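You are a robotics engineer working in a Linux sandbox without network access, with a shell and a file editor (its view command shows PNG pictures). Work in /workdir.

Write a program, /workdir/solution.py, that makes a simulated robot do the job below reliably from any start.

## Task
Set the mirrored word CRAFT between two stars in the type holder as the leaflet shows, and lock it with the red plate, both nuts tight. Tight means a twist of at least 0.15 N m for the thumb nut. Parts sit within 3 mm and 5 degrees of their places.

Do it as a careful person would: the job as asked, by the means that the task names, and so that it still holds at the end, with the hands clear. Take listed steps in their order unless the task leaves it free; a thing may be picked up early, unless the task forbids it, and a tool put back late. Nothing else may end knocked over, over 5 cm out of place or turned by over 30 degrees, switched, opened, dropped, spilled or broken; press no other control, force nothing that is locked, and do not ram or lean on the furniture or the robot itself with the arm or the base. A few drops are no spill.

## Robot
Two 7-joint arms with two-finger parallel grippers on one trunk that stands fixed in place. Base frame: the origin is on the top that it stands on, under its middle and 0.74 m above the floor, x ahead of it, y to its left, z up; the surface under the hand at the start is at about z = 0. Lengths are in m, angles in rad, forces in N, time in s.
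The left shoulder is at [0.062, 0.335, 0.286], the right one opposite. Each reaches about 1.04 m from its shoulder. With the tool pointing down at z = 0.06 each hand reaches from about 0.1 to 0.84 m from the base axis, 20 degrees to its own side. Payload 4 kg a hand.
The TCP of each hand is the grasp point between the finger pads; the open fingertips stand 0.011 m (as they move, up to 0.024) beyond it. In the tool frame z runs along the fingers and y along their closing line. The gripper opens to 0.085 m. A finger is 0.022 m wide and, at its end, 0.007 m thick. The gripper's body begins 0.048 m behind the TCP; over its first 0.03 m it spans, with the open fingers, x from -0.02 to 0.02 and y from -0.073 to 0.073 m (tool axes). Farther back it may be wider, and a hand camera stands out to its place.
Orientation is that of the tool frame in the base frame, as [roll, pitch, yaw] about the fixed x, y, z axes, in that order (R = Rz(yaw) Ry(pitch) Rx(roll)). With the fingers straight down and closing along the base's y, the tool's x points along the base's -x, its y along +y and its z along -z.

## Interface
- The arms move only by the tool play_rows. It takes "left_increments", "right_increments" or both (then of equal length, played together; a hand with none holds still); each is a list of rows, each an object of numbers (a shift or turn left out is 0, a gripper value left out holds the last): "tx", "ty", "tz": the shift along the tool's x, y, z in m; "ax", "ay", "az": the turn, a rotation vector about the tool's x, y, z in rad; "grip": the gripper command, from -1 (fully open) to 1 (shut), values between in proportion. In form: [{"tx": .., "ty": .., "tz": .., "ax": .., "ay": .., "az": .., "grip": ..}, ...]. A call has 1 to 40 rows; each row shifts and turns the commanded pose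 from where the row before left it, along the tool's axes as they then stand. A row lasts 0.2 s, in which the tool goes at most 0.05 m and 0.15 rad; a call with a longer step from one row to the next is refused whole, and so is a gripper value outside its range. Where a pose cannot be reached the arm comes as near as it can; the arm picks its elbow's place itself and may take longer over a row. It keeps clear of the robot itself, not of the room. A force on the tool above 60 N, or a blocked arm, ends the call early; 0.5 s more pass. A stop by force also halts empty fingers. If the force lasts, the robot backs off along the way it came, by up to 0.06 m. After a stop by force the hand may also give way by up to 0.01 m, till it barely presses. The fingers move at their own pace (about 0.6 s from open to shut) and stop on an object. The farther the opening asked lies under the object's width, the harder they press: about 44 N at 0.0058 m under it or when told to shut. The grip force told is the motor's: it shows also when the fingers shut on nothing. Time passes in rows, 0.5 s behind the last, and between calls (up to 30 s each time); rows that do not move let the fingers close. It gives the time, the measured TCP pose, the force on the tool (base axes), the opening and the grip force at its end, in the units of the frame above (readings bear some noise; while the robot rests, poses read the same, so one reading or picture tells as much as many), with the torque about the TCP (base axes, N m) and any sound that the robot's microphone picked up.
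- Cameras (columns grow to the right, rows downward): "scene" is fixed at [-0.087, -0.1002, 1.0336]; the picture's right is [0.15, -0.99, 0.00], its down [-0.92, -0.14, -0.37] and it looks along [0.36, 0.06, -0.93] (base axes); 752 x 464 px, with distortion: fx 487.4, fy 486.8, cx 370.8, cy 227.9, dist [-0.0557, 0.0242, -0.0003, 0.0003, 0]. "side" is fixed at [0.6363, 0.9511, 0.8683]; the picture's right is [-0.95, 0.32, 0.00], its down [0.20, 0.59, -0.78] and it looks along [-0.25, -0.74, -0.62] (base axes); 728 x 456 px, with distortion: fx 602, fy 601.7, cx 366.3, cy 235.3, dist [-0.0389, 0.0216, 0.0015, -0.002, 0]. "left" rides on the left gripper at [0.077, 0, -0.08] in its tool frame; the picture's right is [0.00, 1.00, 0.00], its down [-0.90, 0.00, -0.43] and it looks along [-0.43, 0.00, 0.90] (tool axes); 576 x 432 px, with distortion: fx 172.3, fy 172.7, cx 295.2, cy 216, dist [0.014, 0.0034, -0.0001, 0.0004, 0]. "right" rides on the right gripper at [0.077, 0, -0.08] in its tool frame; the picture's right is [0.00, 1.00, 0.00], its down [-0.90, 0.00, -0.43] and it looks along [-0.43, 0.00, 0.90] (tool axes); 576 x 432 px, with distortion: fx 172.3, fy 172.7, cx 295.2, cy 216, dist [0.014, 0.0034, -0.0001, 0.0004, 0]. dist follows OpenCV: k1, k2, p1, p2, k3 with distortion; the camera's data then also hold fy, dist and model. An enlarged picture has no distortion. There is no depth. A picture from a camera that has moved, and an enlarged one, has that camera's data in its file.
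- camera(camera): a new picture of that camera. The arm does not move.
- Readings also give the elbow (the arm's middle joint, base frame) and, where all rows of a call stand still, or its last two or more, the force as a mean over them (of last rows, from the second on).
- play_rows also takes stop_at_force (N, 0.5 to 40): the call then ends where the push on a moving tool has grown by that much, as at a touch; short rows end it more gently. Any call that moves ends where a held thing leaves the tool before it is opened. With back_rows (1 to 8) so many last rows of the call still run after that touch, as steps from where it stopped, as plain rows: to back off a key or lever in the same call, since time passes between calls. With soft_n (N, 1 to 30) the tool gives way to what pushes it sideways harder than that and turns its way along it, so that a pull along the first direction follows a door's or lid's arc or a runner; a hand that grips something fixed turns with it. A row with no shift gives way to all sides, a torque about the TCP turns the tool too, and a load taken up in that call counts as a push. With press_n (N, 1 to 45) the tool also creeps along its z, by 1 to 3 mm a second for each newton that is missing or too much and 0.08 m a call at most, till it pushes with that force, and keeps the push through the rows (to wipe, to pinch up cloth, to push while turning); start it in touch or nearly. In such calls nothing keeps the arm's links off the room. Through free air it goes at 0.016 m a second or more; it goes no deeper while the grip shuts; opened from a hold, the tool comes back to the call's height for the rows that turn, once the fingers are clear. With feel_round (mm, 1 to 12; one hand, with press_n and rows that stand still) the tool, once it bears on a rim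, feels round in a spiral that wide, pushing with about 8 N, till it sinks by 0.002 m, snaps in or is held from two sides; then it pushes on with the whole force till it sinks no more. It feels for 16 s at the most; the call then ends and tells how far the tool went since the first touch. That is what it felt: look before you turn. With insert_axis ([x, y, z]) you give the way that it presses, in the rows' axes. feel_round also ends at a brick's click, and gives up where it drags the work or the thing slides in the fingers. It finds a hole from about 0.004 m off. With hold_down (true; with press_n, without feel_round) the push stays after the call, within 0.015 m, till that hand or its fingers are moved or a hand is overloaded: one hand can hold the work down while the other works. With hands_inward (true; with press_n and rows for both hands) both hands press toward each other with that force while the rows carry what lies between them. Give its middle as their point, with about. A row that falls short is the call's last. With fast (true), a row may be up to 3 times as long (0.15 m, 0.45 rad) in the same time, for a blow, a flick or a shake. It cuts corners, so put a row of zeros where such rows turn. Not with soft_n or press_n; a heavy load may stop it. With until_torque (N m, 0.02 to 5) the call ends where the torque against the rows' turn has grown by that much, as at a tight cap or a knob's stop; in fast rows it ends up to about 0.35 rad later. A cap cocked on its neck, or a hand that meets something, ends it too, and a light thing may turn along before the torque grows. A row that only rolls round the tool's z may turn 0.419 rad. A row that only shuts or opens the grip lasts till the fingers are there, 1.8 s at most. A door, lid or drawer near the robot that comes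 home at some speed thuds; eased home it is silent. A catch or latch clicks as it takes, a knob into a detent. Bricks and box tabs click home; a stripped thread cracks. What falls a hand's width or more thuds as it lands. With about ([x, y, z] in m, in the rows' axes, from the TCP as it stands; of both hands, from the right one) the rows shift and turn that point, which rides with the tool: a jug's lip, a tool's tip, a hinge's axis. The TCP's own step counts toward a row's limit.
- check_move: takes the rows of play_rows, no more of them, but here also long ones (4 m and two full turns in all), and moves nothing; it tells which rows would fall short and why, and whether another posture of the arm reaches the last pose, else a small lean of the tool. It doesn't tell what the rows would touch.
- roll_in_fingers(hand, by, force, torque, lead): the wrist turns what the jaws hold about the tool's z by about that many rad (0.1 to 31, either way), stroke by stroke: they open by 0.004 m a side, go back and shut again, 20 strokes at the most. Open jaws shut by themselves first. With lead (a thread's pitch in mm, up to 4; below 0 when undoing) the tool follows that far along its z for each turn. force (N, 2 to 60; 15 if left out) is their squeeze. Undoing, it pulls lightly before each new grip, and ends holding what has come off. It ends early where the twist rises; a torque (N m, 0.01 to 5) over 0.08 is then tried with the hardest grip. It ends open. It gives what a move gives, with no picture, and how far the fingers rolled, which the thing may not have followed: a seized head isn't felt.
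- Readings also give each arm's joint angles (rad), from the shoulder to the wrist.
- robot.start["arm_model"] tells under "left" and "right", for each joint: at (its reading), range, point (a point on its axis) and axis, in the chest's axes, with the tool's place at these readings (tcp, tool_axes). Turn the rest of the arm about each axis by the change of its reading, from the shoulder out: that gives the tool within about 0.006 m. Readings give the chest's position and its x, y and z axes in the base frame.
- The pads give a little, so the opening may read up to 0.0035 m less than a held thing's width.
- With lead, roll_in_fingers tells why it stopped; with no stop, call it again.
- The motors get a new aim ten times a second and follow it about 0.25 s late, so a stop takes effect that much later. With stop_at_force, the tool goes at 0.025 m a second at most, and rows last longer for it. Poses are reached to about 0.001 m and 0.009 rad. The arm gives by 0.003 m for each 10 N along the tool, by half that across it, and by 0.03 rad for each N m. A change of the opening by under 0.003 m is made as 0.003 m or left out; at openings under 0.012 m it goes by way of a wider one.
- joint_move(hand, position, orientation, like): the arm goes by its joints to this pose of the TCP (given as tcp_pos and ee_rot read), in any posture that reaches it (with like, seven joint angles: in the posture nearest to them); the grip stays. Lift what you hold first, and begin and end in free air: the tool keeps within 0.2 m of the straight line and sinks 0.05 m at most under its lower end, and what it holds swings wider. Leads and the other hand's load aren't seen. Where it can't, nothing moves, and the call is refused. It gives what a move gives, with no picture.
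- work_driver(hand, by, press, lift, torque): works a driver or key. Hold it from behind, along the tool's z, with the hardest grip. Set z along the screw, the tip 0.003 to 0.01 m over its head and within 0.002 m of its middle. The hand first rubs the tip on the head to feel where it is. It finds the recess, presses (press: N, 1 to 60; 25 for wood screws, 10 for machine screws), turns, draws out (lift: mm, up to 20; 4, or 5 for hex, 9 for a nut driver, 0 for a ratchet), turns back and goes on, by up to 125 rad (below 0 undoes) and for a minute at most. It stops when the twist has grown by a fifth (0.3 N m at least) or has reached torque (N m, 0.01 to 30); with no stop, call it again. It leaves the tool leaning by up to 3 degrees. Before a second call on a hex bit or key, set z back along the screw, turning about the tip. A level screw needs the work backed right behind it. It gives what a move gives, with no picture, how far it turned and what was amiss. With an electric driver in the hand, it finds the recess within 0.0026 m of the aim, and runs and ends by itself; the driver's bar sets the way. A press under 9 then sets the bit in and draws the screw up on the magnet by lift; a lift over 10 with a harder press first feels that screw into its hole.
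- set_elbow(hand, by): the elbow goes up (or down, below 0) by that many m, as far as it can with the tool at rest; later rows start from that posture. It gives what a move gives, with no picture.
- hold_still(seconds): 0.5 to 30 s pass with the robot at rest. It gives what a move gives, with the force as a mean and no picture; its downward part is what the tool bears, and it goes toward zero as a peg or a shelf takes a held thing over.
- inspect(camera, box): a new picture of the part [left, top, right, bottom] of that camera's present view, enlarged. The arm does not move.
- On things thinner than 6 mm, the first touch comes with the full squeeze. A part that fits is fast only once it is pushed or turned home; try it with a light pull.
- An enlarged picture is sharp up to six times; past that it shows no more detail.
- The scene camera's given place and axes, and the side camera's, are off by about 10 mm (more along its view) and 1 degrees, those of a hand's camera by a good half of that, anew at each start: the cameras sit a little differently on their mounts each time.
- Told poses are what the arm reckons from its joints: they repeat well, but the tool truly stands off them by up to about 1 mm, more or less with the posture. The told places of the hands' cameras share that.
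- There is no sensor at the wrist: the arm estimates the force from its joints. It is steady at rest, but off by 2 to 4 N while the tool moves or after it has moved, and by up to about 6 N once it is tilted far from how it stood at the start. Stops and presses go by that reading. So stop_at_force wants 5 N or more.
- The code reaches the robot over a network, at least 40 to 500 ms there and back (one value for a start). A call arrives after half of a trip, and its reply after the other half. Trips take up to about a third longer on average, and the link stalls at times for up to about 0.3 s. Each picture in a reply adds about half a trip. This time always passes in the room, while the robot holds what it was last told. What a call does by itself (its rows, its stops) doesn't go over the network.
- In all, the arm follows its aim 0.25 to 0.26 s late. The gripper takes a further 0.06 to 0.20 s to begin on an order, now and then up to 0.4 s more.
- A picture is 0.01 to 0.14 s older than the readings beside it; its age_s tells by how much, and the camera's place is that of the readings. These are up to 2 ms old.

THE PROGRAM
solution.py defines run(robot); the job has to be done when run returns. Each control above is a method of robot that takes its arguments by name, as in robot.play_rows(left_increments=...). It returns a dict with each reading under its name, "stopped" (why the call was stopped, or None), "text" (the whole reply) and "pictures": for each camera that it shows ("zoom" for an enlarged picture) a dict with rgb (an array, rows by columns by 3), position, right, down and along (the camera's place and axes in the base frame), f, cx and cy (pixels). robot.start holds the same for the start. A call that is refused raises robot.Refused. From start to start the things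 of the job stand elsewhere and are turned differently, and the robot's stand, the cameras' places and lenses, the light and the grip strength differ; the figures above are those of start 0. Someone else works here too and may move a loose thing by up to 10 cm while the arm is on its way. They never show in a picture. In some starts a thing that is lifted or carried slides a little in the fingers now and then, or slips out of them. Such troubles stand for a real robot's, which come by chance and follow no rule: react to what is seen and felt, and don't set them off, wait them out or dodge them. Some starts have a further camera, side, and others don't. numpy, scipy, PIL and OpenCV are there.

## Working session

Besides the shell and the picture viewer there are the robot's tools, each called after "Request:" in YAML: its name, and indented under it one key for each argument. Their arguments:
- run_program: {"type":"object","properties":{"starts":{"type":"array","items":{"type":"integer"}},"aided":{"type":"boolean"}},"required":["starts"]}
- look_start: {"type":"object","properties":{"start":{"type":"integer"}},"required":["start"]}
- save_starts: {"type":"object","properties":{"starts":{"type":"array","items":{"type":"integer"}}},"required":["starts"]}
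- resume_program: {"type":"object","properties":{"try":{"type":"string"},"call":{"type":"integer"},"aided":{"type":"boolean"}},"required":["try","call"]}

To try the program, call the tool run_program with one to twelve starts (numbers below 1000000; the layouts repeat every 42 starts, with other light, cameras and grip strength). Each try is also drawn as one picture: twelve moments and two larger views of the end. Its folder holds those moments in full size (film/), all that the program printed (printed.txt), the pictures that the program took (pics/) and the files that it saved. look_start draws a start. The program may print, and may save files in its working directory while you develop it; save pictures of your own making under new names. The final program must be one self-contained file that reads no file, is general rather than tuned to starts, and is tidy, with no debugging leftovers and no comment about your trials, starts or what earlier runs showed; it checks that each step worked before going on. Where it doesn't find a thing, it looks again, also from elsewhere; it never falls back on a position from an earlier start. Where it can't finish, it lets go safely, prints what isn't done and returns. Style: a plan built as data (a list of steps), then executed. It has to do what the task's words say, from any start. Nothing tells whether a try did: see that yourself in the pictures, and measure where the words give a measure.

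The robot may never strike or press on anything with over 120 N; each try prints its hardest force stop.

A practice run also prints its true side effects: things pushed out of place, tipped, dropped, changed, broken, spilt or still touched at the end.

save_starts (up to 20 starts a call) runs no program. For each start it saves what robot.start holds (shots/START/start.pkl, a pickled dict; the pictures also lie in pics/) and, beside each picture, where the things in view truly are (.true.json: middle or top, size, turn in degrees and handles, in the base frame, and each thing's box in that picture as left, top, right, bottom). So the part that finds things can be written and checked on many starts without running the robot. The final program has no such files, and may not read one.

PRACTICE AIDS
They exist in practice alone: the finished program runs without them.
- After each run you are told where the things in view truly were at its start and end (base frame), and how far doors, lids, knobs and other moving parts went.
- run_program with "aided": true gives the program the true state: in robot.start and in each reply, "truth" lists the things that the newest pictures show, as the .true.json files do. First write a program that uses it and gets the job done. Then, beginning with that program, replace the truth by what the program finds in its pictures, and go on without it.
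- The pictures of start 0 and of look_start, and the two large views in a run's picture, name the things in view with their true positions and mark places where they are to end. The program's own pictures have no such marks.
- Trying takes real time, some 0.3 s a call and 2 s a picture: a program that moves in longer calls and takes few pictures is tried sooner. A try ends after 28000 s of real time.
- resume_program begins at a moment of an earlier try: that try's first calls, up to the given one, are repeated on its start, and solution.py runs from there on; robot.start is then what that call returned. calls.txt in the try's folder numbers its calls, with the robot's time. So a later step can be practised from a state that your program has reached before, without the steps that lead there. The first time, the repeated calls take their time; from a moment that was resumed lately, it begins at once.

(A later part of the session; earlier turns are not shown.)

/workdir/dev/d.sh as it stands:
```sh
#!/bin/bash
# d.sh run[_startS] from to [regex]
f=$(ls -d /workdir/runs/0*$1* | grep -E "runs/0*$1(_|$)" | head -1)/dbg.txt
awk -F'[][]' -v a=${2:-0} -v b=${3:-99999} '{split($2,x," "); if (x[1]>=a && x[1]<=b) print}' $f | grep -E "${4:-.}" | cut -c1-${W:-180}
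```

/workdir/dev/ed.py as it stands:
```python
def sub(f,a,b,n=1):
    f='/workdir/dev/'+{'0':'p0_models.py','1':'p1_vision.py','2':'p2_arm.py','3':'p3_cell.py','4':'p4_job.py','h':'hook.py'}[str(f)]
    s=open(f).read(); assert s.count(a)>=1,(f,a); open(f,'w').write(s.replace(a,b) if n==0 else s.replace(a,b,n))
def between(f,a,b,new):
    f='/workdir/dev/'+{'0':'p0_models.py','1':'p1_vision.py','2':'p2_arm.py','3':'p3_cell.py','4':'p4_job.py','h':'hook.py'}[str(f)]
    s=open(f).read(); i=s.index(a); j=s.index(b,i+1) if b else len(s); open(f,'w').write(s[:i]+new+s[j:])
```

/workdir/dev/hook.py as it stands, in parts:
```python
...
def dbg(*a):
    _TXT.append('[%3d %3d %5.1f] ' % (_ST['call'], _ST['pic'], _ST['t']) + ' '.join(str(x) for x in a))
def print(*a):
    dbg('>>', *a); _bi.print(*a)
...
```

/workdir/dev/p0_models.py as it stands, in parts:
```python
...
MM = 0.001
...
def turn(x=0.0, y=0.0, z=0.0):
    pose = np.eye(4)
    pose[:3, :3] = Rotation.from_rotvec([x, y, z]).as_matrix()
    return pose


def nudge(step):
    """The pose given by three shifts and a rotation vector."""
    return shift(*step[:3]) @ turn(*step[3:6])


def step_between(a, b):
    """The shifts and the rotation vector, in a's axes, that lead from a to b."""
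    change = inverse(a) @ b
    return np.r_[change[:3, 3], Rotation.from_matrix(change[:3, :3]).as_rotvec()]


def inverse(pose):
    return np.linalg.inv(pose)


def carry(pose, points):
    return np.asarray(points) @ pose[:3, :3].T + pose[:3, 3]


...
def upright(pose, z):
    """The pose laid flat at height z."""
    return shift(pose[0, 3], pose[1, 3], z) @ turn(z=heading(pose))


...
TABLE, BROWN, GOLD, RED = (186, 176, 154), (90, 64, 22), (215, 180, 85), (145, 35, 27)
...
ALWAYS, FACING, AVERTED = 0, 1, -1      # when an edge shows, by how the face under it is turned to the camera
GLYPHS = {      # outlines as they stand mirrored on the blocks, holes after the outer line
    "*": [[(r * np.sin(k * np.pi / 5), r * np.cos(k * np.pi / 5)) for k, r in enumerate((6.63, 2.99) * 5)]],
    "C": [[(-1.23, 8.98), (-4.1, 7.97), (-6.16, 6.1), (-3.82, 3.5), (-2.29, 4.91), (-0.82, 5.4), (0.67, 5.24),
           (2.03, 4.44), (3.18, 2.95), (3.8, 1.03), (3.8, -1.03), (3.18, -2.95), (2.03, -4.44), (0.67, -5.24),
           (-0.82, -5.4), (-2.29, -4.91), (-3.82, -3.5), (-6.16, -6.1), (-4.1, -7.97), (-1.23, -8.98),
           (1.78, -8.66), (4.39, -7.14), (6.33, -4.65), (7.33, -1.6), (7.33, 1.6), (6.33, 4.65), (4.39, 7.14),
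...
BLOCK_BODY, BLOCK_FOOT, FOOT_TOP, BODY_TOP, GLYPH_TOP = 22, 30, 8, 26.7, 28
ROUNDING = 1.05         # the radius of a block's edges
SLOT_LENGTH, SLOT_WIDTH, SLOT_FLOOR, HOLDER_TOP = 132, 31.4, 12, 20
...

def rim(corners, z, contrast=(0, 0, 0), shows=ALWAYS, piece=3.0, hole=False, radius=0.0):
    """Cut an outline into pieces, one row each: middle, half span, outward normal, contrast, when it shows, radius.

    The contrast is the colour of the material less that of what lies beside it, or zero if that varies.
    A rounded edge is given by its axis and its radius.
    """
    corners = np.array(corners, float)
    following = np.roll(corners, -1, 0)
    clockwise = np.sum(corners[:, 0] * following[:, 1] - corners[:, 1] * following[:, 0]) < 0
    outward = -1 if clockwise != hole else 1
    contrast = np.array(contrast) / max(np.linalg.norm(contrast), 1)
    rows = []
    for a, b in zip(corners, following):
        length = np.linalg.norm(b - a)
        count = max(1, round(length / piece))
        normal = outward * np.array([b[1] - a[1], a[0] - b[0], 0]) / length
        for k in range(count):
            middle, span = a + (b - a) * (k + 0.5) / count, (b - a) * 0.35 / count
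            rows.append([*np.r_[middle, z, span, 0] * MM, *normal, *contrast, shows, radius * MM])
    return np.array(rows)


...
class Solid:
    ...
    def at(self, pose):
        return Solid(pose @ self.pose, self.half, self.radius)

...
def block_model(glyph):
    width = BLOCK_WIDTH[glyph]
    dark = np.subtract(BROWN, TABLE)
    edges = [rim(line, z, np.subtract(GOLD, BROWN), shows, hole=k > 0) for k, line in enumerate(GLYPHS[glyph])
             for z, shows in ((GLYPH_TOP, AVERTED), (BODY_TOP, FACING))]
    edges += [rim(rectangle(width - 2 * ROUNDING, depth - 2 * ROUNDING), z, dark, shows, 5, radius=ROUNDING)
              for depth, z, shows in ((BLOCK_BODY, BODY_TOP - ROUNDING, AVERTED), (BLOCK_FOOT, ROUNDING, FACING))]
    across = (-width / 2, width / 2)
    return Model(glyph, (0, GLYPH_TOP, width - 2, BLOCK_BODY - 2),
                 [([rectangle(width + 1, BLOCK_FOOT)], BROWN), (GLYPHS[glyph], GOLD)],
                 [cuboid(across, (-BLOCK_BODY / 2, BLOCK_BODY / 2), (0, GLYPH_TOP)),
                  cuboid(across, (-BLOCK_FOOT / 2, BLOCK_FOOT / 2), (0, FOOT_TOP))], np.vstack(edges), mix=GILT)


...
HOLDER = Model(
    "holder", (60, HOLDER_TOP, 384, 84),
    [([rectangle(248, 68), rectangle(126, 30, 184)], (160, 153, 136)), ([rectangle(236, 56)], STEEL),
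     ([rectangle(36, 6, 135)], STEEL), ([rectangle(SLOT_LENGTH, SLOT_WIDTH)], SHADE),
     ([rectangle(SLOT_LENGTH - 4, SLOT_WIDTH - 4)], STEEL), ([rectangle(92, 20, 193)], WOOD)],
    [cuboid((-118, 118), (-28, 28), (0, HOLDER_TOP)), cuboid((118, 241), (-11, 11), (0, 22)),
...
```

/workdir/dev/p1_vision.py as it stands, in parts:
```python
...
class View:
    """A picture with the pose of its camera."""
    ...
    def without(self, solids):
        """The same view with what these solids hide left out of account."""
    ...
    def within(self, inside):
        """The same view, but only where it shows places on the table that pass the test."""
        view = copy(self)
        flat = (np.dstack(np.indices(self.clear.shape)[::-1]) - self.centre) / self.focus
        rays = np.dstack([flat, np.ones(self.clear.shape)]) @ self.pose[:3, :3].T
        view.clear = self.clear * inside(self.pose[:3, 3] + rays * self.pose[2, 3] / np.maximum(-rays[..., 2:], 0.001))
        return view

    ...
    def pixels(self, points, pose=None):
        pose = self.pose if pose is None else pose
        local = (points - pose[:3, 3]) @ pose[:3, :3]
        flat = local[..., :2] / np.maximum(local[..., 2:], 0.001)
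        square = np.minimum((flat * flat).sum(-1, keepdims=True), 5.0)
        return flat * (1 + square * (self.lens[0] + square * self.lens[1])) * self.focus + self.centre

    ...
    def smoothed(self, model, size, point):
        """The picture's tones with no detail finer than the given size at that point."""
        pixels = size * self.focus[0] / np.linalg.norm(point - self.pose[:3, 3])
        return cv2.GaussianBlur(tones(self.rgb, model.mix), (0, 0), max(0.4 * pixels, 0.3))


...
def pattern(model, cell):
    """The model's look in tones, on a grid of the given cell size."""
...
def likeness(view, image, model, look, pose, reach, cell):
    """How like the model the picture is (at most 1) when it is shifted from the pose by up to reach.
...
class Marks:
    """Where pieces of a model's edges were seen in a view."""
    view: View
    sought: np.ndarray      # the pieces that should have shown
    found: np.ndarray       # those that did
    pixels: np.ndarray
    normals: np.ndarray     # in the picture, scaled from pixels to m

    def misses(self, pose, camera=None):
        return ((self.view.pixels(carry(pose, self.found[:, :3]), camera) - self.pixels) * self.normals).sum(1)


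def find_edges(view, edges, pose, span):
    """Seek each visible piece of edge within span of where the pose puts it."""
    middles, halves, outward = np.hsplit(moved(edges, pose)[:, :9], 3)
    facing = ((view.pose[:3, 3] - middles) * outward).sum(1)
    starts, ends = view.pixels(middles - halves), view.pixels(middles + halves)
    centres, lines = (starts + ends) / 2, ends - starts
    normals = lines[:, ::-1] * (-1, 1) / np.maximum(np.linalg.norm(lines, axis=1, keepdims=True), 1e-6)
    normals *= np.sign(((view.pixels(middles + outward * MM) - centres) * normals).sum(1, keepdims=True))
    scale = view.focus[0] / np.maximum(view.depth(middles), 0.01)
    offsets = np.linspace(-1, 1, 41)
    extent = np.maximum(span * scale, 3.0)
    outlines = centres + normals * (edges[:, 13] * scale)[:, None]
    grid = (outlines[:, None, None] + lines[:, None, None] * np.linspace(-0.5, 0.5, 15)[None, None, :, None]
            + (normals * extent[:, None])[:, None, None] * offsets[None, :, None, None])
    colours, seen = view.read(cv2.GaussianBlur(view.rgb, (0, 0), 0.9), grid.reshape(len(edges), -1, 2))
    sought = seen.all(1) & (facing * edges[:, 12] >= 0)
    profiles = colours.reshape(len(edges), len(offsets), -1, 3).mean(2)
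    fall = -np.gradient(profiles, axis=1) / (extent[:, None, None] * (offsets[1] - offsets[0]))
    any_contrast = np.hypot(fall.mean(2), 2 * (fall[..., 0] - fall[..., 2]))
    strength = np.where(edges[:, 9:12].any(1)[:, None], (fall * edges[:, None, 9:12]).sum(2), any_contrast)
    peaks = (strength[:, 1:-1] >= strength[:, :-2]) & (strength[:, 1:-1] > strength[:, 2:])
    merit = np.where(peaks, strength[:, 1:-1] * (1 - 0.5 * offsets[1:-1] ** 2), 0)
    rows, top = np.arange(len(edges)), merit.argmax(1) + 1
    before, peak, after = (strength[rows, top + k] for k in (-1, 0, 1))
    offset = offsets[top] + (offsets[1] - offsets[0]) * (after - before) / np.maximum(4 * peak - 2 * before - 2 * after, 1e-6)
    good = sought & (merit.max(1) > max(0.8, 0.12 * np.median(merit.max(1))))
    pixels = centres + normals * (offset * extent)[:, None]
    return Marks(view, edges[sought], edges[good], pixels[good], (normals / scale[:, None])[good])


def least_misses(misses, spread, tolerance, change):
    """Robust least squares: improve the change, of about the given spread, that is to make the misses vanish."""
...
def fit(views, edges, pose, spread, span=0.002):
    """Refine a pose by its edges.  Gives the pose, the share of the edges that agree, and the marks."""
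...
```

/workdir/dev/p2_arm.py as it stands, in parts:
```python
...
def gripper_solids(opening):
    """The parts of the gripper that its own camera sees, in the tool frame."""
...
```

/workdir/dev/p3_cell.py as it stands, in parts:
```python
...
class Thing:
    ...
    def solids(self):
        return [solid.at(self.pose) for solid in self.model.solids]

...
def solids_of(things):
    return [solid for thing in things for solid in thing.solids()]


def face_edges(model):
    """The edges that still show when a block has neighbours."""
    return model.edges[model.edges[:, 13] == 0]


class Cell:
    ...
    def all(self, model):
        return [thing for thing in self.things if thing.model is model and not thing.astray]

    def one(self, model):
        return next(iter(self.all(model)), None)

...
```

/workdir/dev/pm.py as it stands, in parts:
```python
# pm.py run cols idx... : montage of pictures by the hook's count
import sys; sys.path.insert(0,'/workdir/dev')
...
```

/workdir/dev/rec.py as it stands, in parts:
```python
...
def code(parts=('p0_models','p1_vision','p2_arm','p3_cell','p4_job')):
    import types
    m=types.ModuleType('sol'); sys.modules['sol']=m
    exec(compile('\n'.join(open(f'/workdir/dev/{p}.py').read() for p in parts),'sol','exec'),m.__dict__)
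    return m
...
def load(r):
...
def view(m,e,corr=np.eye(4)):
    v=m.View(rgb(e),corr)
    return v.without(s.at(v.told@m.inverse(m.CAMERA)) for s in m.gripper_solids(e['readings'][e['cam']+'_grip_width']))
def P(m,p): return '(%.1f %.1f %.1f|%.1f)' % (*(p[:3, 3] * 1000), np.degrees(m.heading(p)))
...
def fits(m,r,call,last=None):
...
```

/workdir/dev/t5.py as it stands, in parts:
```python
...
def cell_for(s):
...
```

```bash
cd /workdir/dev; W=200 ./d.sh 14 0 400 'calibrate|measure_load|measure_holder|lower_onto' | cut -c1-140| head -50;  W=200 ./d.sh 22_start2 284 420 'calibrate|fit sup|measure_load|lower_onto|choose' | grep -v '(0, 0)' | head -40
```

```text
[ 57  31  91.9] calibrate right [1.44 1.50 -3.48|0.3 0.1 3.2] (13.2s)
[ 70  35 109.4] measure_holder True (299.4 -78.6 0.0|-172.7) seats  
[ 71  36 109.4] measure_load hold [3.70 0.35 -35.97|0.1 -4.2 3141.1] w 22.0 
[ 75  36 117.6] lower_onto left 0.22 load in holder [0.54 -0.05 0.22|2.9 -2.1 3.7] F [-0.5, -0.1, 0.4] (5.6s)
[ 83  39 122.7] measure_holder True (299.5 -78.6 0.2|-172.7) seats *(-56.6 0.3 13.1|-0.1) 
[110  47 164.8] measure_holder True (299.6 -78.5 0.1|-172.6) seats *(-56.7 0.3 13.0|0.0) 
[111  48 164.8] measure_load hold [3.13 0.40 -34.80|9.5 2.4 3141.1] w 22.0 
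[115  48 172.6] lower_onto left 0.34 load in holder [-0.31 -0.71 0.34|5.1 0.9 0.1] F [0.9, -0.8, 1.1] (6.0s)
[123  51 177.8] measure_holder True (299.2 -78.4 -0.3|-172.7) seats *(-56.7 0.4 13.1|-0.0) T(-40.0 0.1 11.6|-0.1) 
[136  55 195.7] measure_holder True (299.3 -78.3 0.0|-172.7) seats *(-56.7 0.4 13.1|0.0) T(-40.5 0.2 11.4|0.1) 
[137  56 195.7] measure_load hold [-3.54 -0.74 -33.79|-5.0 50.5 13.8] w 22.0 
[144  56 205.8] lower_onto left 2.27 load in holder [-0.02 -0.21 2.27|-1.7 3.5 1.5] F [-0.6, -2.8, 4.6] (7.7s)
[152  59 211.1] measure_holder True (299.4 -78.4 0.0|-172.7) seats *(-56.6 0.4 12.9|-0.0) F(-21.2 -0.1 13.3|-0.7) T(-40.2 0.1 11.1|-0.3) 
[169  64 239.1] calibrate left [0.90 1.57 -8.11|1.3 5.4 5.5] (14.5s)
[182  68 256.3] measure_holder True (299.1 -78.6 0.7|-172.6) seats *(-56.4 0.5 13.4|-0.1) F(-21.0 -0.1 13.0|-0.7) T(-40.2 0.2 11.6|-0.3) 
[183  69 256.3] measure_load hold [-0.50 0.10 -35.35|0.2 3.0 4.6] w 22.0 
[187  69 263.8] lower_onto left -0.30 load in holder [0.12 -0.07 -0.30|3.8 -2.0 0.4] F [-0.4, -1.9, -1.0] (5.1s)
[195  72 269.3] measure_holder True (299.0 -78.5 0.8|-172.6) seats A(-2.2 -0.4 12.8|-0.1) *(-56.2 0.5 13.8|-0.1) F(-21.6 -0.2 13.3|-0.3) T(-
[211  76 300.6] measure_holder True (299.3 -78.4 0.5|-172.6) seats A(-2.1 -0.3 12.7|-0.2) *(-55.9 0.5 14.1|-0.0) F(-21.6 -0.1 12.7|-0.2) T(-
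[212  77 300.6] measure_load hold [-2.28 -0.04 -35.15|1.9 5.9 -4.2] w 22.0 
[219  77 310.9] lower_onto left 0.09 load in holder [0.13 0.17 0.09|0.3 0.9 3.5] F [-0.9, -0.7, -0.2] (7.7s)
[227  80 316.1] measure_holder True (299.1 -78.6 0.6|-172.5) seats A(-2.2 -0.3 12.8|0.1) *(-56.0 0.5 14.4|-0.1) F(-21.6 -0.2 12.5|0.2) R(18.
[240  84 336.0] measure_holder True (298.6 -78.5 0.6|-172.5) seats A(-2.6 -0.4 12.7|-0.1) *(-56.8 0.3 14.7|-0.1) F(-21.9 -0.2 12.4|-0.3) R(1
[241  85 336.0] measure_load hold [2.04 -0.08 -34.36|-1.7 -6.3 -3132.7] w 22.0 
[245  85 343.4] lower_onto left 0.03 load in holder [0.30 0.07 0.04|2.5 3.9 2.6] F [1.0, -1.2, -1.9] (5.0s)
[253  88 349.0] measure_holder True (298.6 -78.4 0.6|-172.5) seats C(37.9 0.3 12.6|-0.1) A(-2.6 -0.4 12.6|-0.2) *(-56.8 0.3 15.0|-0.1) F(-21
[266  92 369.6] measure_holder True (299.3 -78.6 0.9|-172.5) seats C(38.3 0.4 12.6|-0.1) A(-2.3 -0.3 12.7|-0.1) *(-55.6 0.5 15.0|-0.2) F(-21
[267  93 369.6] measure_load hold [-3.71 -0.03 -34.54|0.7 7.7 7.4] w 22.0 
[275  93 381.1] lower_onto left 0.02 load in holder [0.17 -0.12 0.02|-0.9 -1.3 2.7] F [-1.0, -2.8, -1.2] (8.5s)
[282  96 385.0] measure_holder True (299.3 -78.6 0.5|-172.6) seats *(56.9 0.3 13.2|-0.0) C(38.3 0.4 12.5|-0.1) A(-2.2 -0.4 12.8|-0.0) *(-55.
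[297 102 403.0] measure_holder True (299.0 -78.9 0.6|-172.6) seats *(56.9 0.3 13.2|-0.0) C(38.3 0.4 12.5|-0.1) A(-2.5 -0.8 13.1|-0.1) *(-56.
[299 104 403.0] measure_load hold [-3.15 0.07 -25.59|-0.7 285.0 2.1] w 44.0 
[304 104 412.6] lower_onto left 0.80 load in holder [-0.28 0.08 0.80|0.6 0.0 1.9] F [-0.9, -3.1, 0.3] (7.9s)
[311 107 416.4] measure_holder False False seats plate(0.3 -0.1 20.8|-179.9) *(56.9 0.3 13.2|-0.0) C(38.3 0.4 12.5|-0.1) A(-2.5 -0.8 13.1|-0
[284  99 441.3] fit sup 0.92 n [(26, 26), (26, 26), (25, 25)] (331.5 -109.5 -2.9|-92.6) d[0.22 0.11 -0.29|0.3 -2.2 0.3] 
[284  99 441.3] choose plate (421.2 -319.7 12.0|-91.8) left final True q [ 0.71 -1.03  0.04 -0.57  0.14] goal (0.0 0.0 20.0|-0.0) 
[290 102 448.0] fit sup 0.94 n [(44, 44), (44, 44)] (433.7 -310.4 9.8|-90.9) d[-1.69 0.22 -2.20|-2.2 -2.5 3.4] 
[290 102 448.0] choose plate (433.7 -310.4 9.8|-90.9) left final True q [ 0.7  -1.01  0.03 -0.58  0.14] goal (0.0 0.0 20.0|-0.0) 
[296 105 453.4] fit sup 0.92 n [(45, 45), (45, 45)] (433.6 -310.4 9.6|-90.9) d[-1.00 -0.08 -0.22|-0.5 -0.8 0.1] 
[305 108 467.2] fit sup 1.00 n [(5, 5), (12, 12), (15, 15)] (331.4 -109.6 -2.9|-92.7) d[0.14 -0.15 0.00|0.1 0.2 -0.8] 
[307 110 467.2] fit sup 0.92 n [(32, 32), (45, 45)] (395.8 -115.3 115.2|-92.5) d[0.45 0.18 -0.14|-0.4 0.9 -0.1] 
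[307 110 467.2] measure_load hold [-1.04 0.18 -25.79|-1.4 144.6 1.0] w 44.0 
[311 110 479.1] lower_onto left 0.76 load in holder [0.64 -0.03 0.76|-3.1 1.6 -2.8] F [-1.0, 0.9, 2.4] (8.2s)
[318 113 483.9] fit sup 0.93 n [(46, 46), (40, 40), (42, 42)] (331.1 -110.7 -2.6|-92.7) d[1.08 -0.25 0.31|-1.4 1.6 -1.0] 
[318 113 483.9] choose nut (216.2 -235.0 0.0|0.0) left final True q [ 0.59 -1.3   0.03  1.3   0.  ] goal (-102.0 0.0 32.5|-0.0) 
[331 117 506.4] fit sup 1.00 n [(25, 25), (38, 38), (42, 42)] (331.1 -110.3 -2.7|-92.7) d[-0.41 0.06 -0.11|-0.9 -0.0 0.4] 
[332 118 506.4] fit sup 0.30 n [(10, 21)] (333.3 -70.2 114.3|-92.7) d[0.40 0.20 0.01|0.0 0.1 0.0] 
[332 118 506.4] fit sup 0.91 n [(22, 22)] (332.7 -69.1 110.7|-92.7) d[-0.71 -0.44 -3.60|0.2 -9.5 0.0] 
[332 118 506.4] measure_load hold [-0.12 -0.43 -30.50|1.7 -11.5 -0.0] w 24.0 
[338 118 517.8] lower_onto left 0.44 load in holder [-1.08 -0.77 0.44|0.2 4.5 0.1] F [-2.9, 3.1, -0.5] (9.9s)
[346 121 527.4] fit sup 0.81 n [(46, 47), (58, 58), (48, 48)] (330.7 -110.3 -3.3|-92.6) d[0.03 -0.44 -0.60|-0.9 -0.2 1.5] 
```

```bash
cd /workdir/dev; cat > t7.py <<'E'
import sys; sys.path.insert(0,'/workdir/dev')
from rec import *
m=code()
def cal(run,c0,c1,z0=None):
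    F=[f for f in fits(m,run,c0,c1) if f['spread'][2]==0.01]
    marks=[m.find_edges(f['views'][0],f['edges'],f['res'],0.0006) for f in F]
    base=m.upright(F[-1]['pose'],F[-1]['pose'][2,3] if z0 is None else z0)
    def solve(extra):
        def misses(step):
            pose=base@m.nudge([*step[6:8],0,0,0,step[8]])
            out=[]
            for k in marks:
                pts=k.found[:,:3].copy(); pts[:,:2]*=1+step[9]; pts+=k.found[:,6:9]*step[10]
                out.append(((k.view.pixels(m.carry(pose,pts),k.view.told@m.nudge(step[:6]))-k.pixels)*k.normals).sum(1))
            return out
        step=np.zeros(11)
        for tol in (0.01,0.001,0.0002):
            step=m.least_misses(lambda c:np.concatenate(misses(c)),np.array([0.01]*3+[0.012]*3+[0.02,0.02,0.1,*extra]),tol,step)
        return step,misses(step)
    for extra in ((0,0),(0,0.001),(0.05,0.001)):
        step,mi=solve(extra)
        print(run,c0,step*1000,'rms',np.array([np.sqrt(np.mean(x**2))*1000 for x in mi]))
    step,_=solve((0,0))
    for f,k in zip(F,marks):
        v=k.view; v.pose=v.told@m.nudge(step[:6]); p0=base@m.nudge([*step[6:8],0,0,0,step[8]])
        p,s,_=m.fit([v],f['edges'],p0,(0.005,0.005,0.01,0.002,0.002,0.1),0.001)
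        print('    view z',m.step_between(p0,p)*1000,s)
cal('22_start2',33,45); cal('22_start2',115,127,0.012); cal('22_start1',100,112)
import subprocess
print(subprocess.getoutput('grep -h calibrate /workdir/runs/*/dbg.txt'))
E
python3 t7.py
```

```text
22_start2 33 [ -0.31   4.75   3.67   6.5    2.89 -12.97   2.99   4.3    2.06   0.     0.  ] rms [0.14 0.04 0.05 0.21 0.14]
22_start2 33 [ -0.32   4.68   3.77   6.4    2.8  -12.81   2.98   4.29   1.78   0.    -0.05] rms [0.1  0.08 0.09 0.18 0.1 ]
22_start2 33 [ -0.32   4.68   3.78   6.4    2.81 -12.82   2.98   4.29   1.79  -1.04  -0.05] rms [0.1  0.08 0.09 0.18 0.1 ]
    view z [ 0.7  -1.01 -3.3  -0.05 -0.03  1.16] 1.0
    view z [-0.13  0.04  1.16 -0.02  0.02  0.35] 1.0
    view z [-0.01 -0.01  0.19 -0.06 -0.04 -0.99] 1.0
    view z [ 1.   -0.54 -2.31 -0.08  0.18  1.61] 0.7939165738361177
    view z [ 0.56  0.16 -1.51  0.02  0.1  -4.19] 1.0
22_start2 115 [  4.58  -4.38  -7.86  -1.63   3.58 -13.75  -0.13   6.26  -4.4    0.     0.  ] rms [0.19 0.05 0.03 0.26 0.22]
22_start2 115 [  4.58  -4.49  -7.66  -1.81   3.61 -13.78  -0.13   6.26  -4.17   0.    -0.09] rms [0.11 0.06 0.1  0.22 0.13]
22_start2 115 [  4.58  -4.49  -7.66  -1.81   3.61 -13.78  -0.13   6.26  -4.17  -0.64  -0.09] rms [0.11 0.06 0.1  0.22 0.13]
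    view z [-3.12  0.44 -7.81 -0.03 -0.06 -0.25] 1.0
    view z [-0.53 -0.35 -4.1   0.01  0.01  3.04] 1.0
    view z [-0.01  0.   -0.56 -0.01  0.   -0.38] 1.0
    view z [-4.53 -3.39 -9.31  0.07 -0.09  1.7 ] 1.0
    view z [-0.59 -3.42 -7.49  0.06  0.01  1.05] 1.0
22_start1 100 [  4.33   2.74 -14.98  -6.78  -4.73   9.51  -0.37   0.37 -32.94   0.     0.  ] rms [0.12 0.06 0.04 0.24 0.13]
22_start1 100 [  4.33   2.74 -14.98  -6.78  -4.73   9.51  -0.37   0.37 -32.94   0.    -0.  ] rms [0.12 0.06 0.04 0.24 0.13]
22_start1 100 [  4.33   2.75 -14.99  -6.78  -4.73   9.46  -0.4    0.36 -33.02   5.11  -0.02] rms [0.12 0.06 0.04 0.23 0.12]
    view z [ 0.09 -0.46 -1.67 -0.14  0.02  1.59] 1.0
    view z [-0.25  0.21  2.68  0.01 -0.    1.79] 1.0
    view z [ 0.05  0.03  0.76 -0.01 -0.01  0.11] 1.0
    view z [ 0.56 -0.25 -0.84 -0.1   0.12  4.53] 0.8790550469014362
    view z [-0.14 -0.08  0.03  0.06  0.04 -4.05] 1.0
[ 67  33 101.0] calibrate right [1.36 0.92 -2.88|-1.3 0.3 2.8] (13.4s)
[ 54  28  80.8] calibrate right [1.51 0.98 -2.94|-1.3 -0.2 2.7] (13.5s)
[164  64 211.7] calibrate left [1.40 1.36 -7.07|2.8 2.8 7.3] (13.1s)
[ 57  31  91.9] calibrate right [1.44 1.50 -3.48|0.3 0.1 3.2] (13.2s)
[169  64 239.1] calibrate left [0.90 1.57 -8.11|1.3 5.4 5.5] (14.5s)
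[112  61 177.6] calibrate right [4.33 2.75 -14.96|-6.7 -4.7 9.5] (14.2s)
[ 45  25  78.4] calibrate right [-0.34 4.76 3.65|6.5 2.9 -13.0] (14.6s)
[127  51 209.6] calibrate left [4.56 -5.00 -6.57|-1.6 3.7 -13.9] (16.6s)
```

```bash
cd /workdir/dev; cp -r p0_models.py p1_vision.py p2_arm.py p3_cell.py p4_job.py bak/ ; python3 - <<'E'
import sys; sys.path.insert(0,'.')
from ed import *
sub(0,'''def rim(corners, z, contrast=(0, 0, 0), shows=ALWAYS, piece=3.0, hole=False, radius=0.0):
    """Cut an outline into pieces, one row each: middle, half span, outward normal, contrast, when it shows, radius.

    The contrast is the colour of the material less that of what lies beside it, or zero if that varies.
    A rounded edge is given by its axis and its radius.
    """''','''def rim(corners, z, contrast=(0, 0, 0), shows=ALWAYS, piece=3.0, hole=False, radius=0.0, doubt=0.0):
    """Cut an outline into pieces, a row each: middle, half span, outward normal, contrast, shows, radius, doubt.

    The contrast is the colour of the material less that of what lies beside it, or zero if that varies.
    A rounded edge is given by its axis and its radius.  The doubt is how far above or below z the edge
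    may seem to lie, depending on how the face under it is lit.
    """''')
sub(0,"*contrast, shows, radius * MM])","*contrast, shows, radius * MM, doubt * MM])")
sub(0,'''    edges = [rim(line, z, np.subtract(GOLD, BROWN), shows, hole=k > 0) for k, line in enumerate(GLYPHS[glyph])
             for z, shows in ((GLYPH_TOP, AVERTED), (BODY_TOP, FACING))]''','''    edges = [rim(line, GLYPH_TOP - doubt, np.subtract(GOLD, BROWN), shows, hole=k > 0, doubt=doubt)
             for k, line in enumerate(GLYPHS[glyph]) for shows, doubt in ((AVERTED, 0), (FACING, RELIEF / 2))]''')
sub(0,"ROUNDING = 1.05 ","RELIEF = GLYPH_TOP - BODY_TOP\nROUNDING = 1.05 ")
sub(1,'''    return Marks(view, edges[sought], edges[good], pixels[good], (normals / scale[:, None])[good])''',
'''    scale *= np.hypot(1, edges[:, 14] * facing / np.linalg.norm(view.pose[:3, 3] - middles, axis=1) / 0.0001)
    return Marks(view, edges[sought], edges[good], pixels[good], (normals / scale[:, None])[good])''')
sub(1,"# in the picture, scaled from pixels to m","# in the picture, scaled from pixels to m, and shorter where the edge is in doubt")
E
cat > t7.py <<'E'
import sys; sys.path.insert(0,'/workdir/dev')
from rec import *
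m=code()
def model_of(e):
    for g,b in {**m.BLOCKS,'nut':m.NUT}.items():
        for E in (b.edges,m.face_edges(b)):
            if len(E)==len(e) and np.allclose(E[:,:2],e[:,:2],atol=1e-5): return g,E
    return None,np.c_[e,np.zeros(len(e))]
def cal(run,c0,c1,end,z0=None):
    A=fits(m,run,c0,end)
    F=[f for f in A if f['spread'][2]==0.01 and f['call']<=c1]
    g,E=model_of(F[0]['edges'])
    marks=[m.fit(f['views'],E,f['res'],f['spread'],0.0015)[2][0] for f in F]
    base=m.upright(F[-1]['pose'],F[-1]['pose'][2,3] if z0 is None else z0)
    def misses(step):
        pose=base@m.nudge([*step[6:8],0,0,0,step[8]])
        return [k.misses(pose,k.view.told@m.nudge(step[:6])) for k in marks]
    step=np.zeros(9)
    for tol in (0.01,0.001,0.0002):
        step=m.least_misses(lambda c:np.concatenate(misses(c)),np.array([0.01]*3+[0.012]*3+[0.02,0.02,0.1]),tol,step)
    print(run,g,step*1000,'rms',np.array([np.sqrt(np.mean(x**2))*1000 for x in misses(step)]))
    for f,k in zip(F,marks):
        v=k.view; v.pose=v.told@m.nudge(step[:6]); p0=base@m.nudge([*step[6:8],0,0,0,step[8]])
        p,s,_=m.fit([v],E,p0,(0.005,0.005,0.01,0.002,0.002,0.1),0.001)
        print('    view z',m.step_between(p0,p)*1000,s)
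    last=None
    for f in A:
        if f['call']<=c1 or f['call']==last: continue
        g,E=model_of(f['edges'])
        for v in f['views']: v.pose=v.told@m.nudge(step[:6])
        if g is None and len(f['views'])==3 and f['sup']>0.5:
            p,s,_=m.fit(f['views'],E,f['res'],(0.003,0.003,0.004,0.002,0.002,0.1),0.002); print('  holder',m.P(m,p),round(s,2)); last=f['call']
        elif g and f['spread'][2]==0.0001:
            p,s,_=m.fit(f['views'],E,f['pose'],(0.003,0.001,0.004,0.002,0.003,0.01),0.003); p2,s2,_=m.fit(f['views'],E,f['pose'],m.GRIPPED,0.002)
            print('  load',g,m.step_between(f['pose'],p)*1000,round(s,2),m.step_between(f['pose'],p2)*1000,round(s2,2)); last=f['call']
cal('22_start2',33,45,111); cal('22_start2',115,127,335,0.012); cal('22_start1',100,112,112); 
E
python3 t7.py; ls ../runs/014_start0
```

```text
22_start2 K [ -0.31   4.92   3.41   6.73   2.8  -12.96   2.97   4.3    0.86] rms [0.06 0.06 0.05 0.08 0.05]
    view z [ 0.33 -0.42 -1.34  0.08 -0.03  1.78] 1.0
    view z [-0.29  0.09  2.61 -0.    0.    0.28] 1.0
    view z [ 0.03 -0.02  0.59 -0.05 -0.02  0.06] 1.0
    view z [ 0.33 -0.25 -0.84  0.01  0.07  1.83] 1.0
    view z [ 0.15  0.1  -0.38  0.    0.07  0.7 ] 1.0
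calls.txt
dbg.txt
film
film.png
log.pkl
pics
printed.txt
solution.py
state0.pkl
state1.pkl
state2.pkl
state3.pkl
state4.pkl
state5.pkl
state6.pkl
state7.pkl
state8.pklTraceback (most recent call last):
  File "/workdir/dev/t7.py", line 36, in <module>
    cal('22_start2',33,45,111); cal('22_start2',115,127,335,0.012); cal('22_start1',100,112,112);
    ~~~^^^^^^^^^^^^^^^^^^^^^^^
  File "/workdir/dev/t7.py", line 32, in cal
    p,s,_=m.fit(f['views'],E,f['res'],(0.003,0.003,0.004,0.002,0.002,0.1),0.002); print('  holder',m.P(m,p),round(s,2)); last=f['call']
                                                                                                   ^^^
AttributeError: module 'sol' has no attribute 'P'
```

```bash
cd /workdir/dev; sed -i 's/m\.P(m,p)/P(m,p)/' t7.py; python3 t7.py
```

```text
22_start2 K [ -0.31   4.92   3.41   6.73   2.8  -12.96   2.97   4.3    0.86] rms [0.06 0.06 0.05 0.08 0.05]
    view z [ 0.33 -0.42 -1.34  0.08 -0.03  1.78] 1.0
    view z [-0.29  0.09  2.61 -0.    0.    0.28] 1.0
    view z [ 0.03 -0.02  0.59 -0.05 -0.02  0.06] 1.0
    view z [ 0.33 -0.25 -0.84  0.01  0.07  1.83] 1.0
    view z [ 0.15  0.1  -0.38  0.    0.07  0.7 ] 1.0
  holder (331.2 -109.4 -1.2|-92.6) 1.0
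  load * [ 1.86 -0.42 -6.54 -0.03 -0.88  2.51] 1.0 [-1.38 -0.48 -0.01  0.53 -0.31  1.24] 0.3
  holder (331.4 -109.6 -0.9|-92.6) 0.78
  holder (331.5 -109.1 -1.0|-92.6) 0.73
  load T [-0.46  0.2  -1.33  0.01 -0.27  1.55] 0.8 [ 0.54  0.13 -0.04 -0.13  1.25  1.31] 0.8
  holder (331.5 -109.4 -1.1|-92.6) 0.72
22_start2 * [  4.6   -4.23  -8.2   -1.67   3.63 -13.81  -0.13   6.24  -4.27] rms [0.07 0.03 0.02 0.1  0.06]
    view z [-1.17  0.17 -2.72 -0.01 -0.03 -1.36] 1.0
    view z [-0.15 -0.11 -1.12 -0.    0.    1.25] 1.0
    view z [ 0.05  0.01  0.63 -0.    0.   -1.01] 1.0
    view z [-1.66 -1.25 -3.58  0.04 -0.04  4.24] 1.0
    view z [-0.23 -1.29 -2.68  0.03  0.   -0.19] 1.0
  holder (331.2 -109.4 -1.0|-92.6) 1.0
  load F [-0.92 -0.68 -1.15  0.05 -0.38 -0.9 ] 0.94 [-0.01 -0.69 -0.04  0.91  1.25  1.99] 0.94
  holder (331.2 -109.3 -1.3|-92.6) 0.94
  holder (331.3 -109.3 -1.0|-92.7) 1.0
  load A [-1.    0.33 -0.96  0.02 -0.03  3.38] 1.0 [-0.24  0.27 -0.06 -0.32  1.8   3.9 ] 1.0
  holder (331.3 -109.3 -1.2|-92.7) 0.94
  holder (331.3 -109.6 -0.9|-92.6) 1.0
  load R [-0.21 -0.14 -0.94 -0.03 -0.66  2.53] 1.0 [ 0.5  -0.2  -0.07  0.09  1.34  0.39] 1.0
  holder (331.2 -109.2 -1.2|-92.6) 0.94
  holder (331.1 -109.2 -1.0|-92.6) 1.0
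  load C [-1.13 -0.47 -0.63  0.24 -0.62  4.85] 1.0 [-0.66 -0.47 -0.04  0.69  0.52  3.33] 1.0
  holder (331.2 -109.4 -1.3|-92.7) 1.0
  holder (331.2 -109.4 -1.1|-92.7) 1.0
  load * [-0.54 -0.59 -1.22  0.17 -0.47  3.75] 1.0 [ 0.5  -0.6  -0.04  0.8   1.21  2.06] 1.0
  holder (331.4 -109.4 -0.8|-92.7) 1.0
  load * [-0.1   0.31  0.65 -0.03  0.81  2.26] 0.78 [-0.64  0.32  0.02 -0.43 -0.3   0.86] 0.78
  holder (331.5 -109.6 -1.1|-92.6) 0.92
  holder (330.7 -109.6 -2.6|-92.7) 1.0
  holder (331.0 -110.4 -0.9|-92.7) 0.93
  holder (331.1 -110.3 -0.9|-92.7) 1.0
  load nut [-0.89 -0.51 -1.96  0.07 -0.19  0.  ] 0.85 [ 0.47 -0.54 -0.03  0.23 -0.05  0.  ] 0.68
22_start1 K [  4.32   2.89 -15.21  -6.58  -4.81   9.68  -0.38   0.35 -33.5 ] rms [0.08 0.07 0.05 0.12 0.09]
    view z [-0.12  0.36  0.66 -0.02 -0.    1.34] 1.0
    view z [-0.35  0.29  3.8   0.02 -0.01  1.5 ] 1.0
    view z [ 0.09  0.04  1.12  0.02 -0.01  0.34] 1.0
    view z [-0.25  0.15  1.04  0.    0.01  0.29] 1.0
    view z [-0.56 -0.24  1.47  0.03  0.04 -1.16] 1.0
```

```bash
cd /workdir/dev; python3 - <<'E'
import cv2,numpy as np
ims=[]
for s in range(0,20):
    im=cv2.resize(cv2.imread(f'/workdir/shots/{s}/pics/000_scene.png'),(420,270),interpolation=cv2.INTER_AREA); cv2.putText(im,str(s),(5,18),0,0.6,(0,255,255),2); ims.append(im)
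cv2.imwrite('/workdir/v/a.png',np.vstack([np.hstack(ims[i:i+4]) for i in range(0,20,4)]))
E
```

```text
(no output)
```

View /workdir/v/a.png

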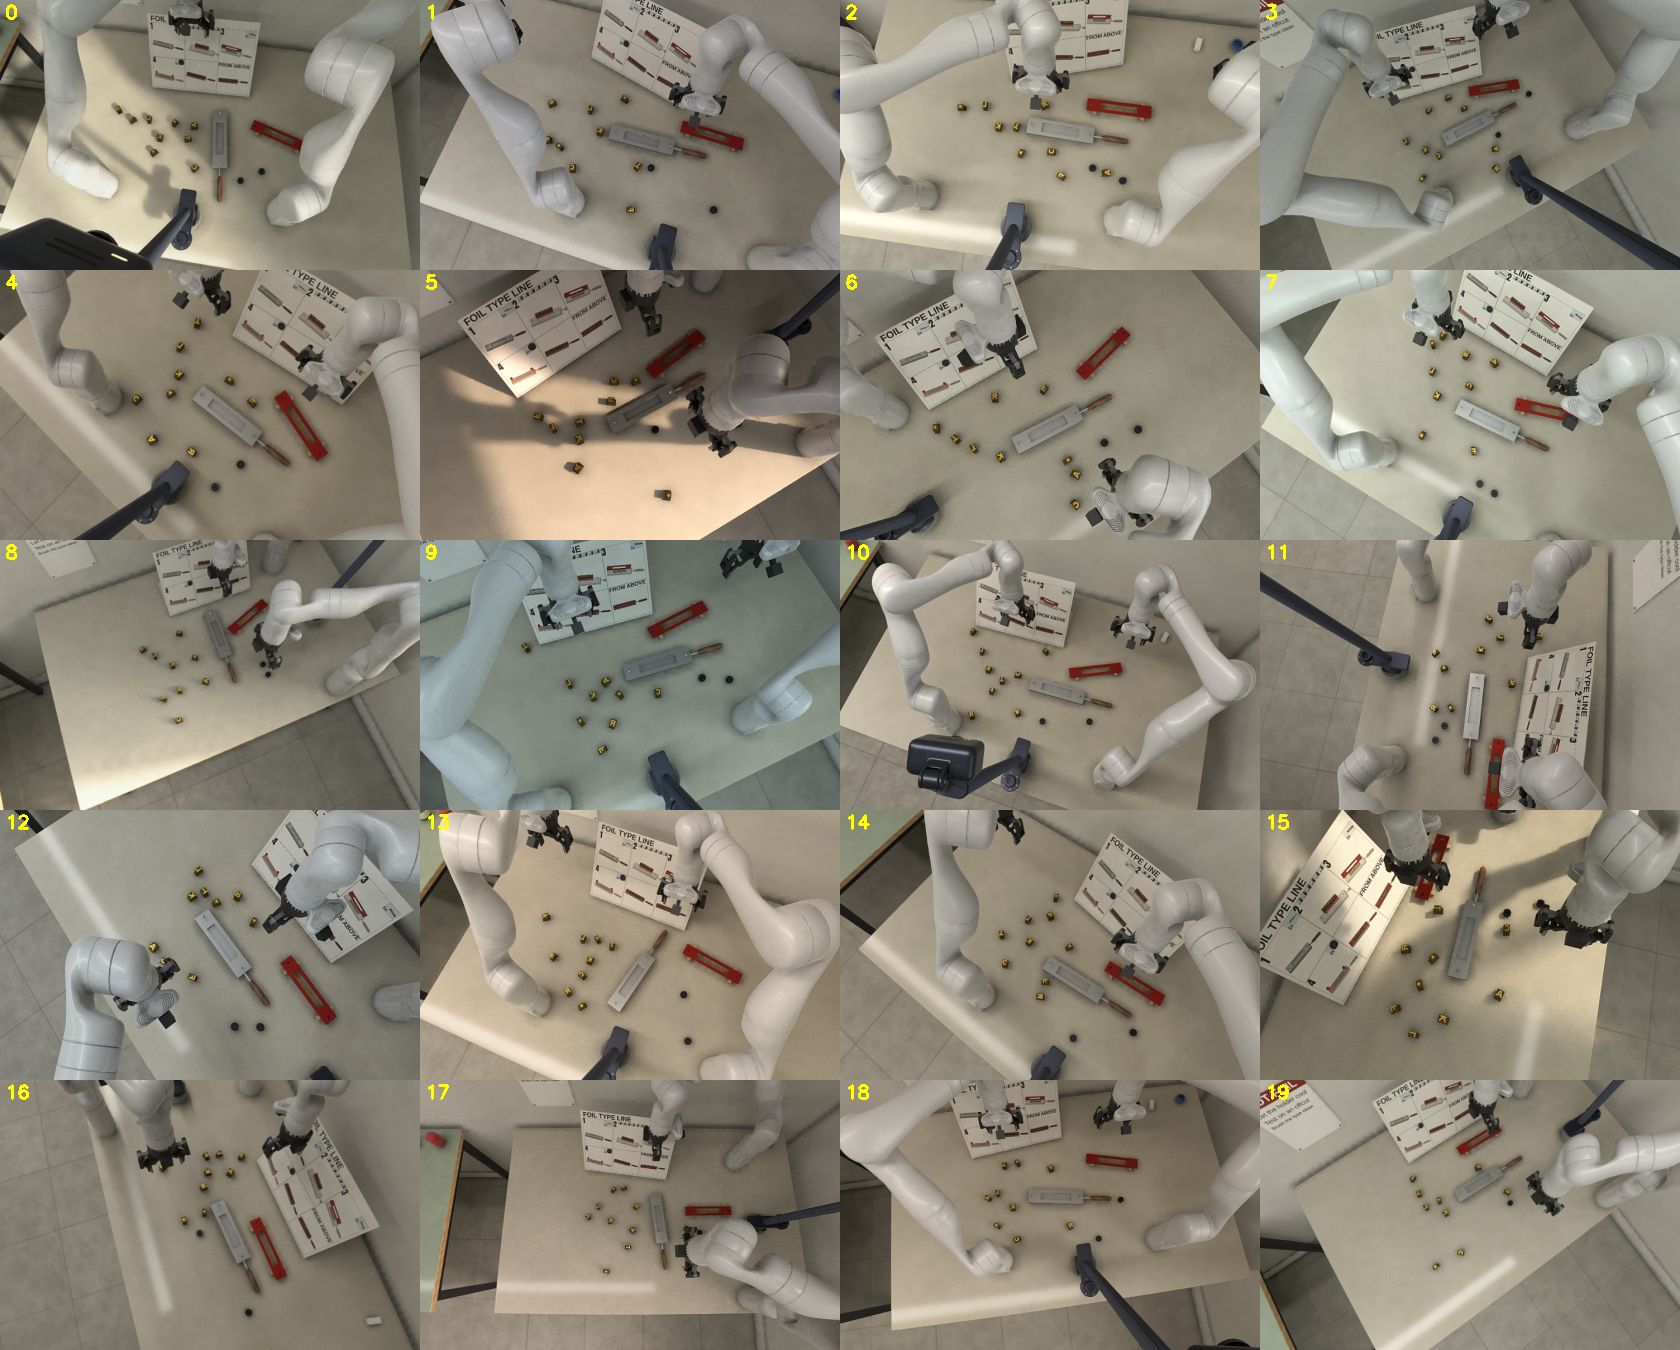

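```bash
cd /workdir/dev; cat > t8.py <<'E'
import sys; sys.path.insert(0,'/workdir/dev')
from t5 import *
from dataclasses import replace
L,Rd,Y=m.LIGHTNESS,m.REDNESS,m.YELLOWNESS
mixes={'cur':m.COLOURFUL,'a':(0.3*L,0.3*Rd,Y),'b':(0.15*L,0.2*Rd,Y),'c':(0*L,0*Rd,Y),'d':(0.5*L,0.5*Rd,Y)}
woods={'':m.WOOD,'w':(158,134,110)}
def cases():
    for s in range(0,42):
        c=cell_for(s)
        if not c.all(m.HOLDER): continue
        for cam,p in c.robot.start['pictures'].items():
            if cam in('left','right') or (cam=='scene' and s%2): yield s,cam,c,m.View(p)
    c=cell_for(1); st,Lg=load('22_start1')
    for k in (5,18,25,29,35,43,50): yield 1,'run%d'%k,c,view(m,Lg[k-1])
res={}
for s,cam,c,v in cases():
    H=c.one(m.HOLDER).pose
    if cam in('left','right'):
        v=v.without(x.at(v.told@m.inverse(m.CAMERA)) for x in m.gripper_solids(0.085))
    if cam=='scene': v=v.without(x for a in c.arms for x in a.solids())
    if v.shows(m.carry(H,[(x,0,0.02) for x in np.linspace(-0.11,0.24,12)])).mean()<0.9: continue
    v=v.without(m.solids_of(c.all(m.LEAFLET)+c.all(m.PLATE))).within(c.in_work_area)
    out=[]
    for name,mix in mixes.items():
      for wn,w in woods.items():
        if wn and name not in 'ab': continue
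        M=replace(m.HOLDER,mix=mix,paint=m.HOLDER.paint[:-1]+[(m.HOLDER.paint[-1][0],w)])
        im=v.smoothed(M,0.005,H[:3,3]); look=m.pattern(M,0.005); t=f=-1
        for k in range(0,72):
            pose=H@m.turn(z=k*np.pi/36+0.02)
            sc,pl=m.likeness(v,im,M,look,pose,0.45,0.005)
            near=(np.linalg.norm(pl[...,:2]-H[:2,3],axis=-1)<0.05)&(min(k,72-k)<=3)
            if near.any(): t=max(t,sc[near].max())
            f=max(f,sc[~near].max())
        res.setdefault(name+wn,[]).append((t,f)); out.append('%s %.2f/%.2f'%(name+wn,t,f))
    print(s,cam,*out,flush=True)
for k,r in res.items():
    r=np.array(r); print(k,'true min/5%%/med %.2f %.2f %.2f false med/max %.2f %.2f wins %d/%d'%(r[:,0].min(),np.percentile(r[:,0],5),np.median(r[:,0]),np.median(r[:,1]),r[:,1].max(),(r[:,0]>r[:,1]).sum(),len(r)))
E
time python3 t8.py > t8.txt; tail -22 t8.txt
```

```text
Still running in the background as job /tmp/bash_jobs.1000/e5489e2e14f0 (pid 4247).
```

```bash
cd /workdir/dev; tail -14 t8.txt; awk '{split($6,a,"/"); if (a[1]<a[2]+0.1) print}' t8.txt | head -20
```

```text
41 left cur 0.85/0.68 a 0.90/0.67 aw 0.79/0.58 b 0.92/0.68 bw 0.82/0.60 c 0.93/0.68 d 0.86/0.67
1 run5 cur 0.76/0.78 a 0.88/0.74 aw 0.76/0.57 b 0.94/0.74 bw 0.83/0.59 c 0.96/0.73 d 0.80/0.75
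1 run18 cur 0.67/0.64 a 0.80/0.63 aw 0.72/0.56 b 0.85/0.66 bw 0.81/0.64 c 0.88/0.68 d 0.71/0.62
1 run25 cur 0.66/0.56 a 0.82/0.60 aw 0.68/0.43 b 0.90/0.62 bw 0.79/0.49 c 0.93/0.64 d 0.70/0.58
1 run35 cur 0.70/0.76 a 0.85/0.71 aw 0.72/0.62 b 0.91/0.71 bw 0.80/0.65 c 0.94/0.70 d 0.75/0.73
1 run43 cur 0.69/0.74 a 0.82/0.69 aw 0.72/0.56 b 0.88/0.68 bw 0.80/0.59 c 0.90/0.67 d 0.73/0.71
1 run50 cur 0.70/0.69 a 0.85/0.65 aw 0.71/0.49 b 0.92/0.64 bw 0.81/0.55 c 0.95/0.64 d 0.74/0.66
cur true min/5%/med 0.41 0.63 0.76 false med/max 0.68 0.82 wins 64/87
a true min/5%/med 0.58 0.77 0.87 false med/max 0.66 0.77 wins 86/87
aw true min/5%/med 0.57 0.64 0.76 false med/max 0.57 0.82 wins 87/87
b true min/5%/med 0.63 0.85 0.92 false med/max 0.67 0.80 wins 86/87
bw true min/5%/med 0.65 0.75 0.83 false med/max 0.62 0.85 wins 84/87
c true min/5%/med 0.65 0.88 0.94 false med/max 0.67 0.82 wins 87/87
d true min/5%/med 0.49 0.67 0.80 false med/max 0.66 0.79 wins 82/87
11 scene cur 0.41/0.54 a 0.58/0.61 aw 0.74/0.58 b 0.63/0.64 bw 0.84/0.65 c 0.65/0.65 d 0.49/0.57
15 scene cur 0.80/0.67 a 0.86/0.77 aw 0.73/0.73 b 0.89/0.80 bw 0.76/0.77 c 0.90/0.82 d 0.82/0.70
30 right cur 0.64/0.76 a 0.80/0.73 aw 0.65/0.55 b 0.90/0.73 bw 0.77/0.58 c 0.95/0.73 d 0.66/0.74
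```

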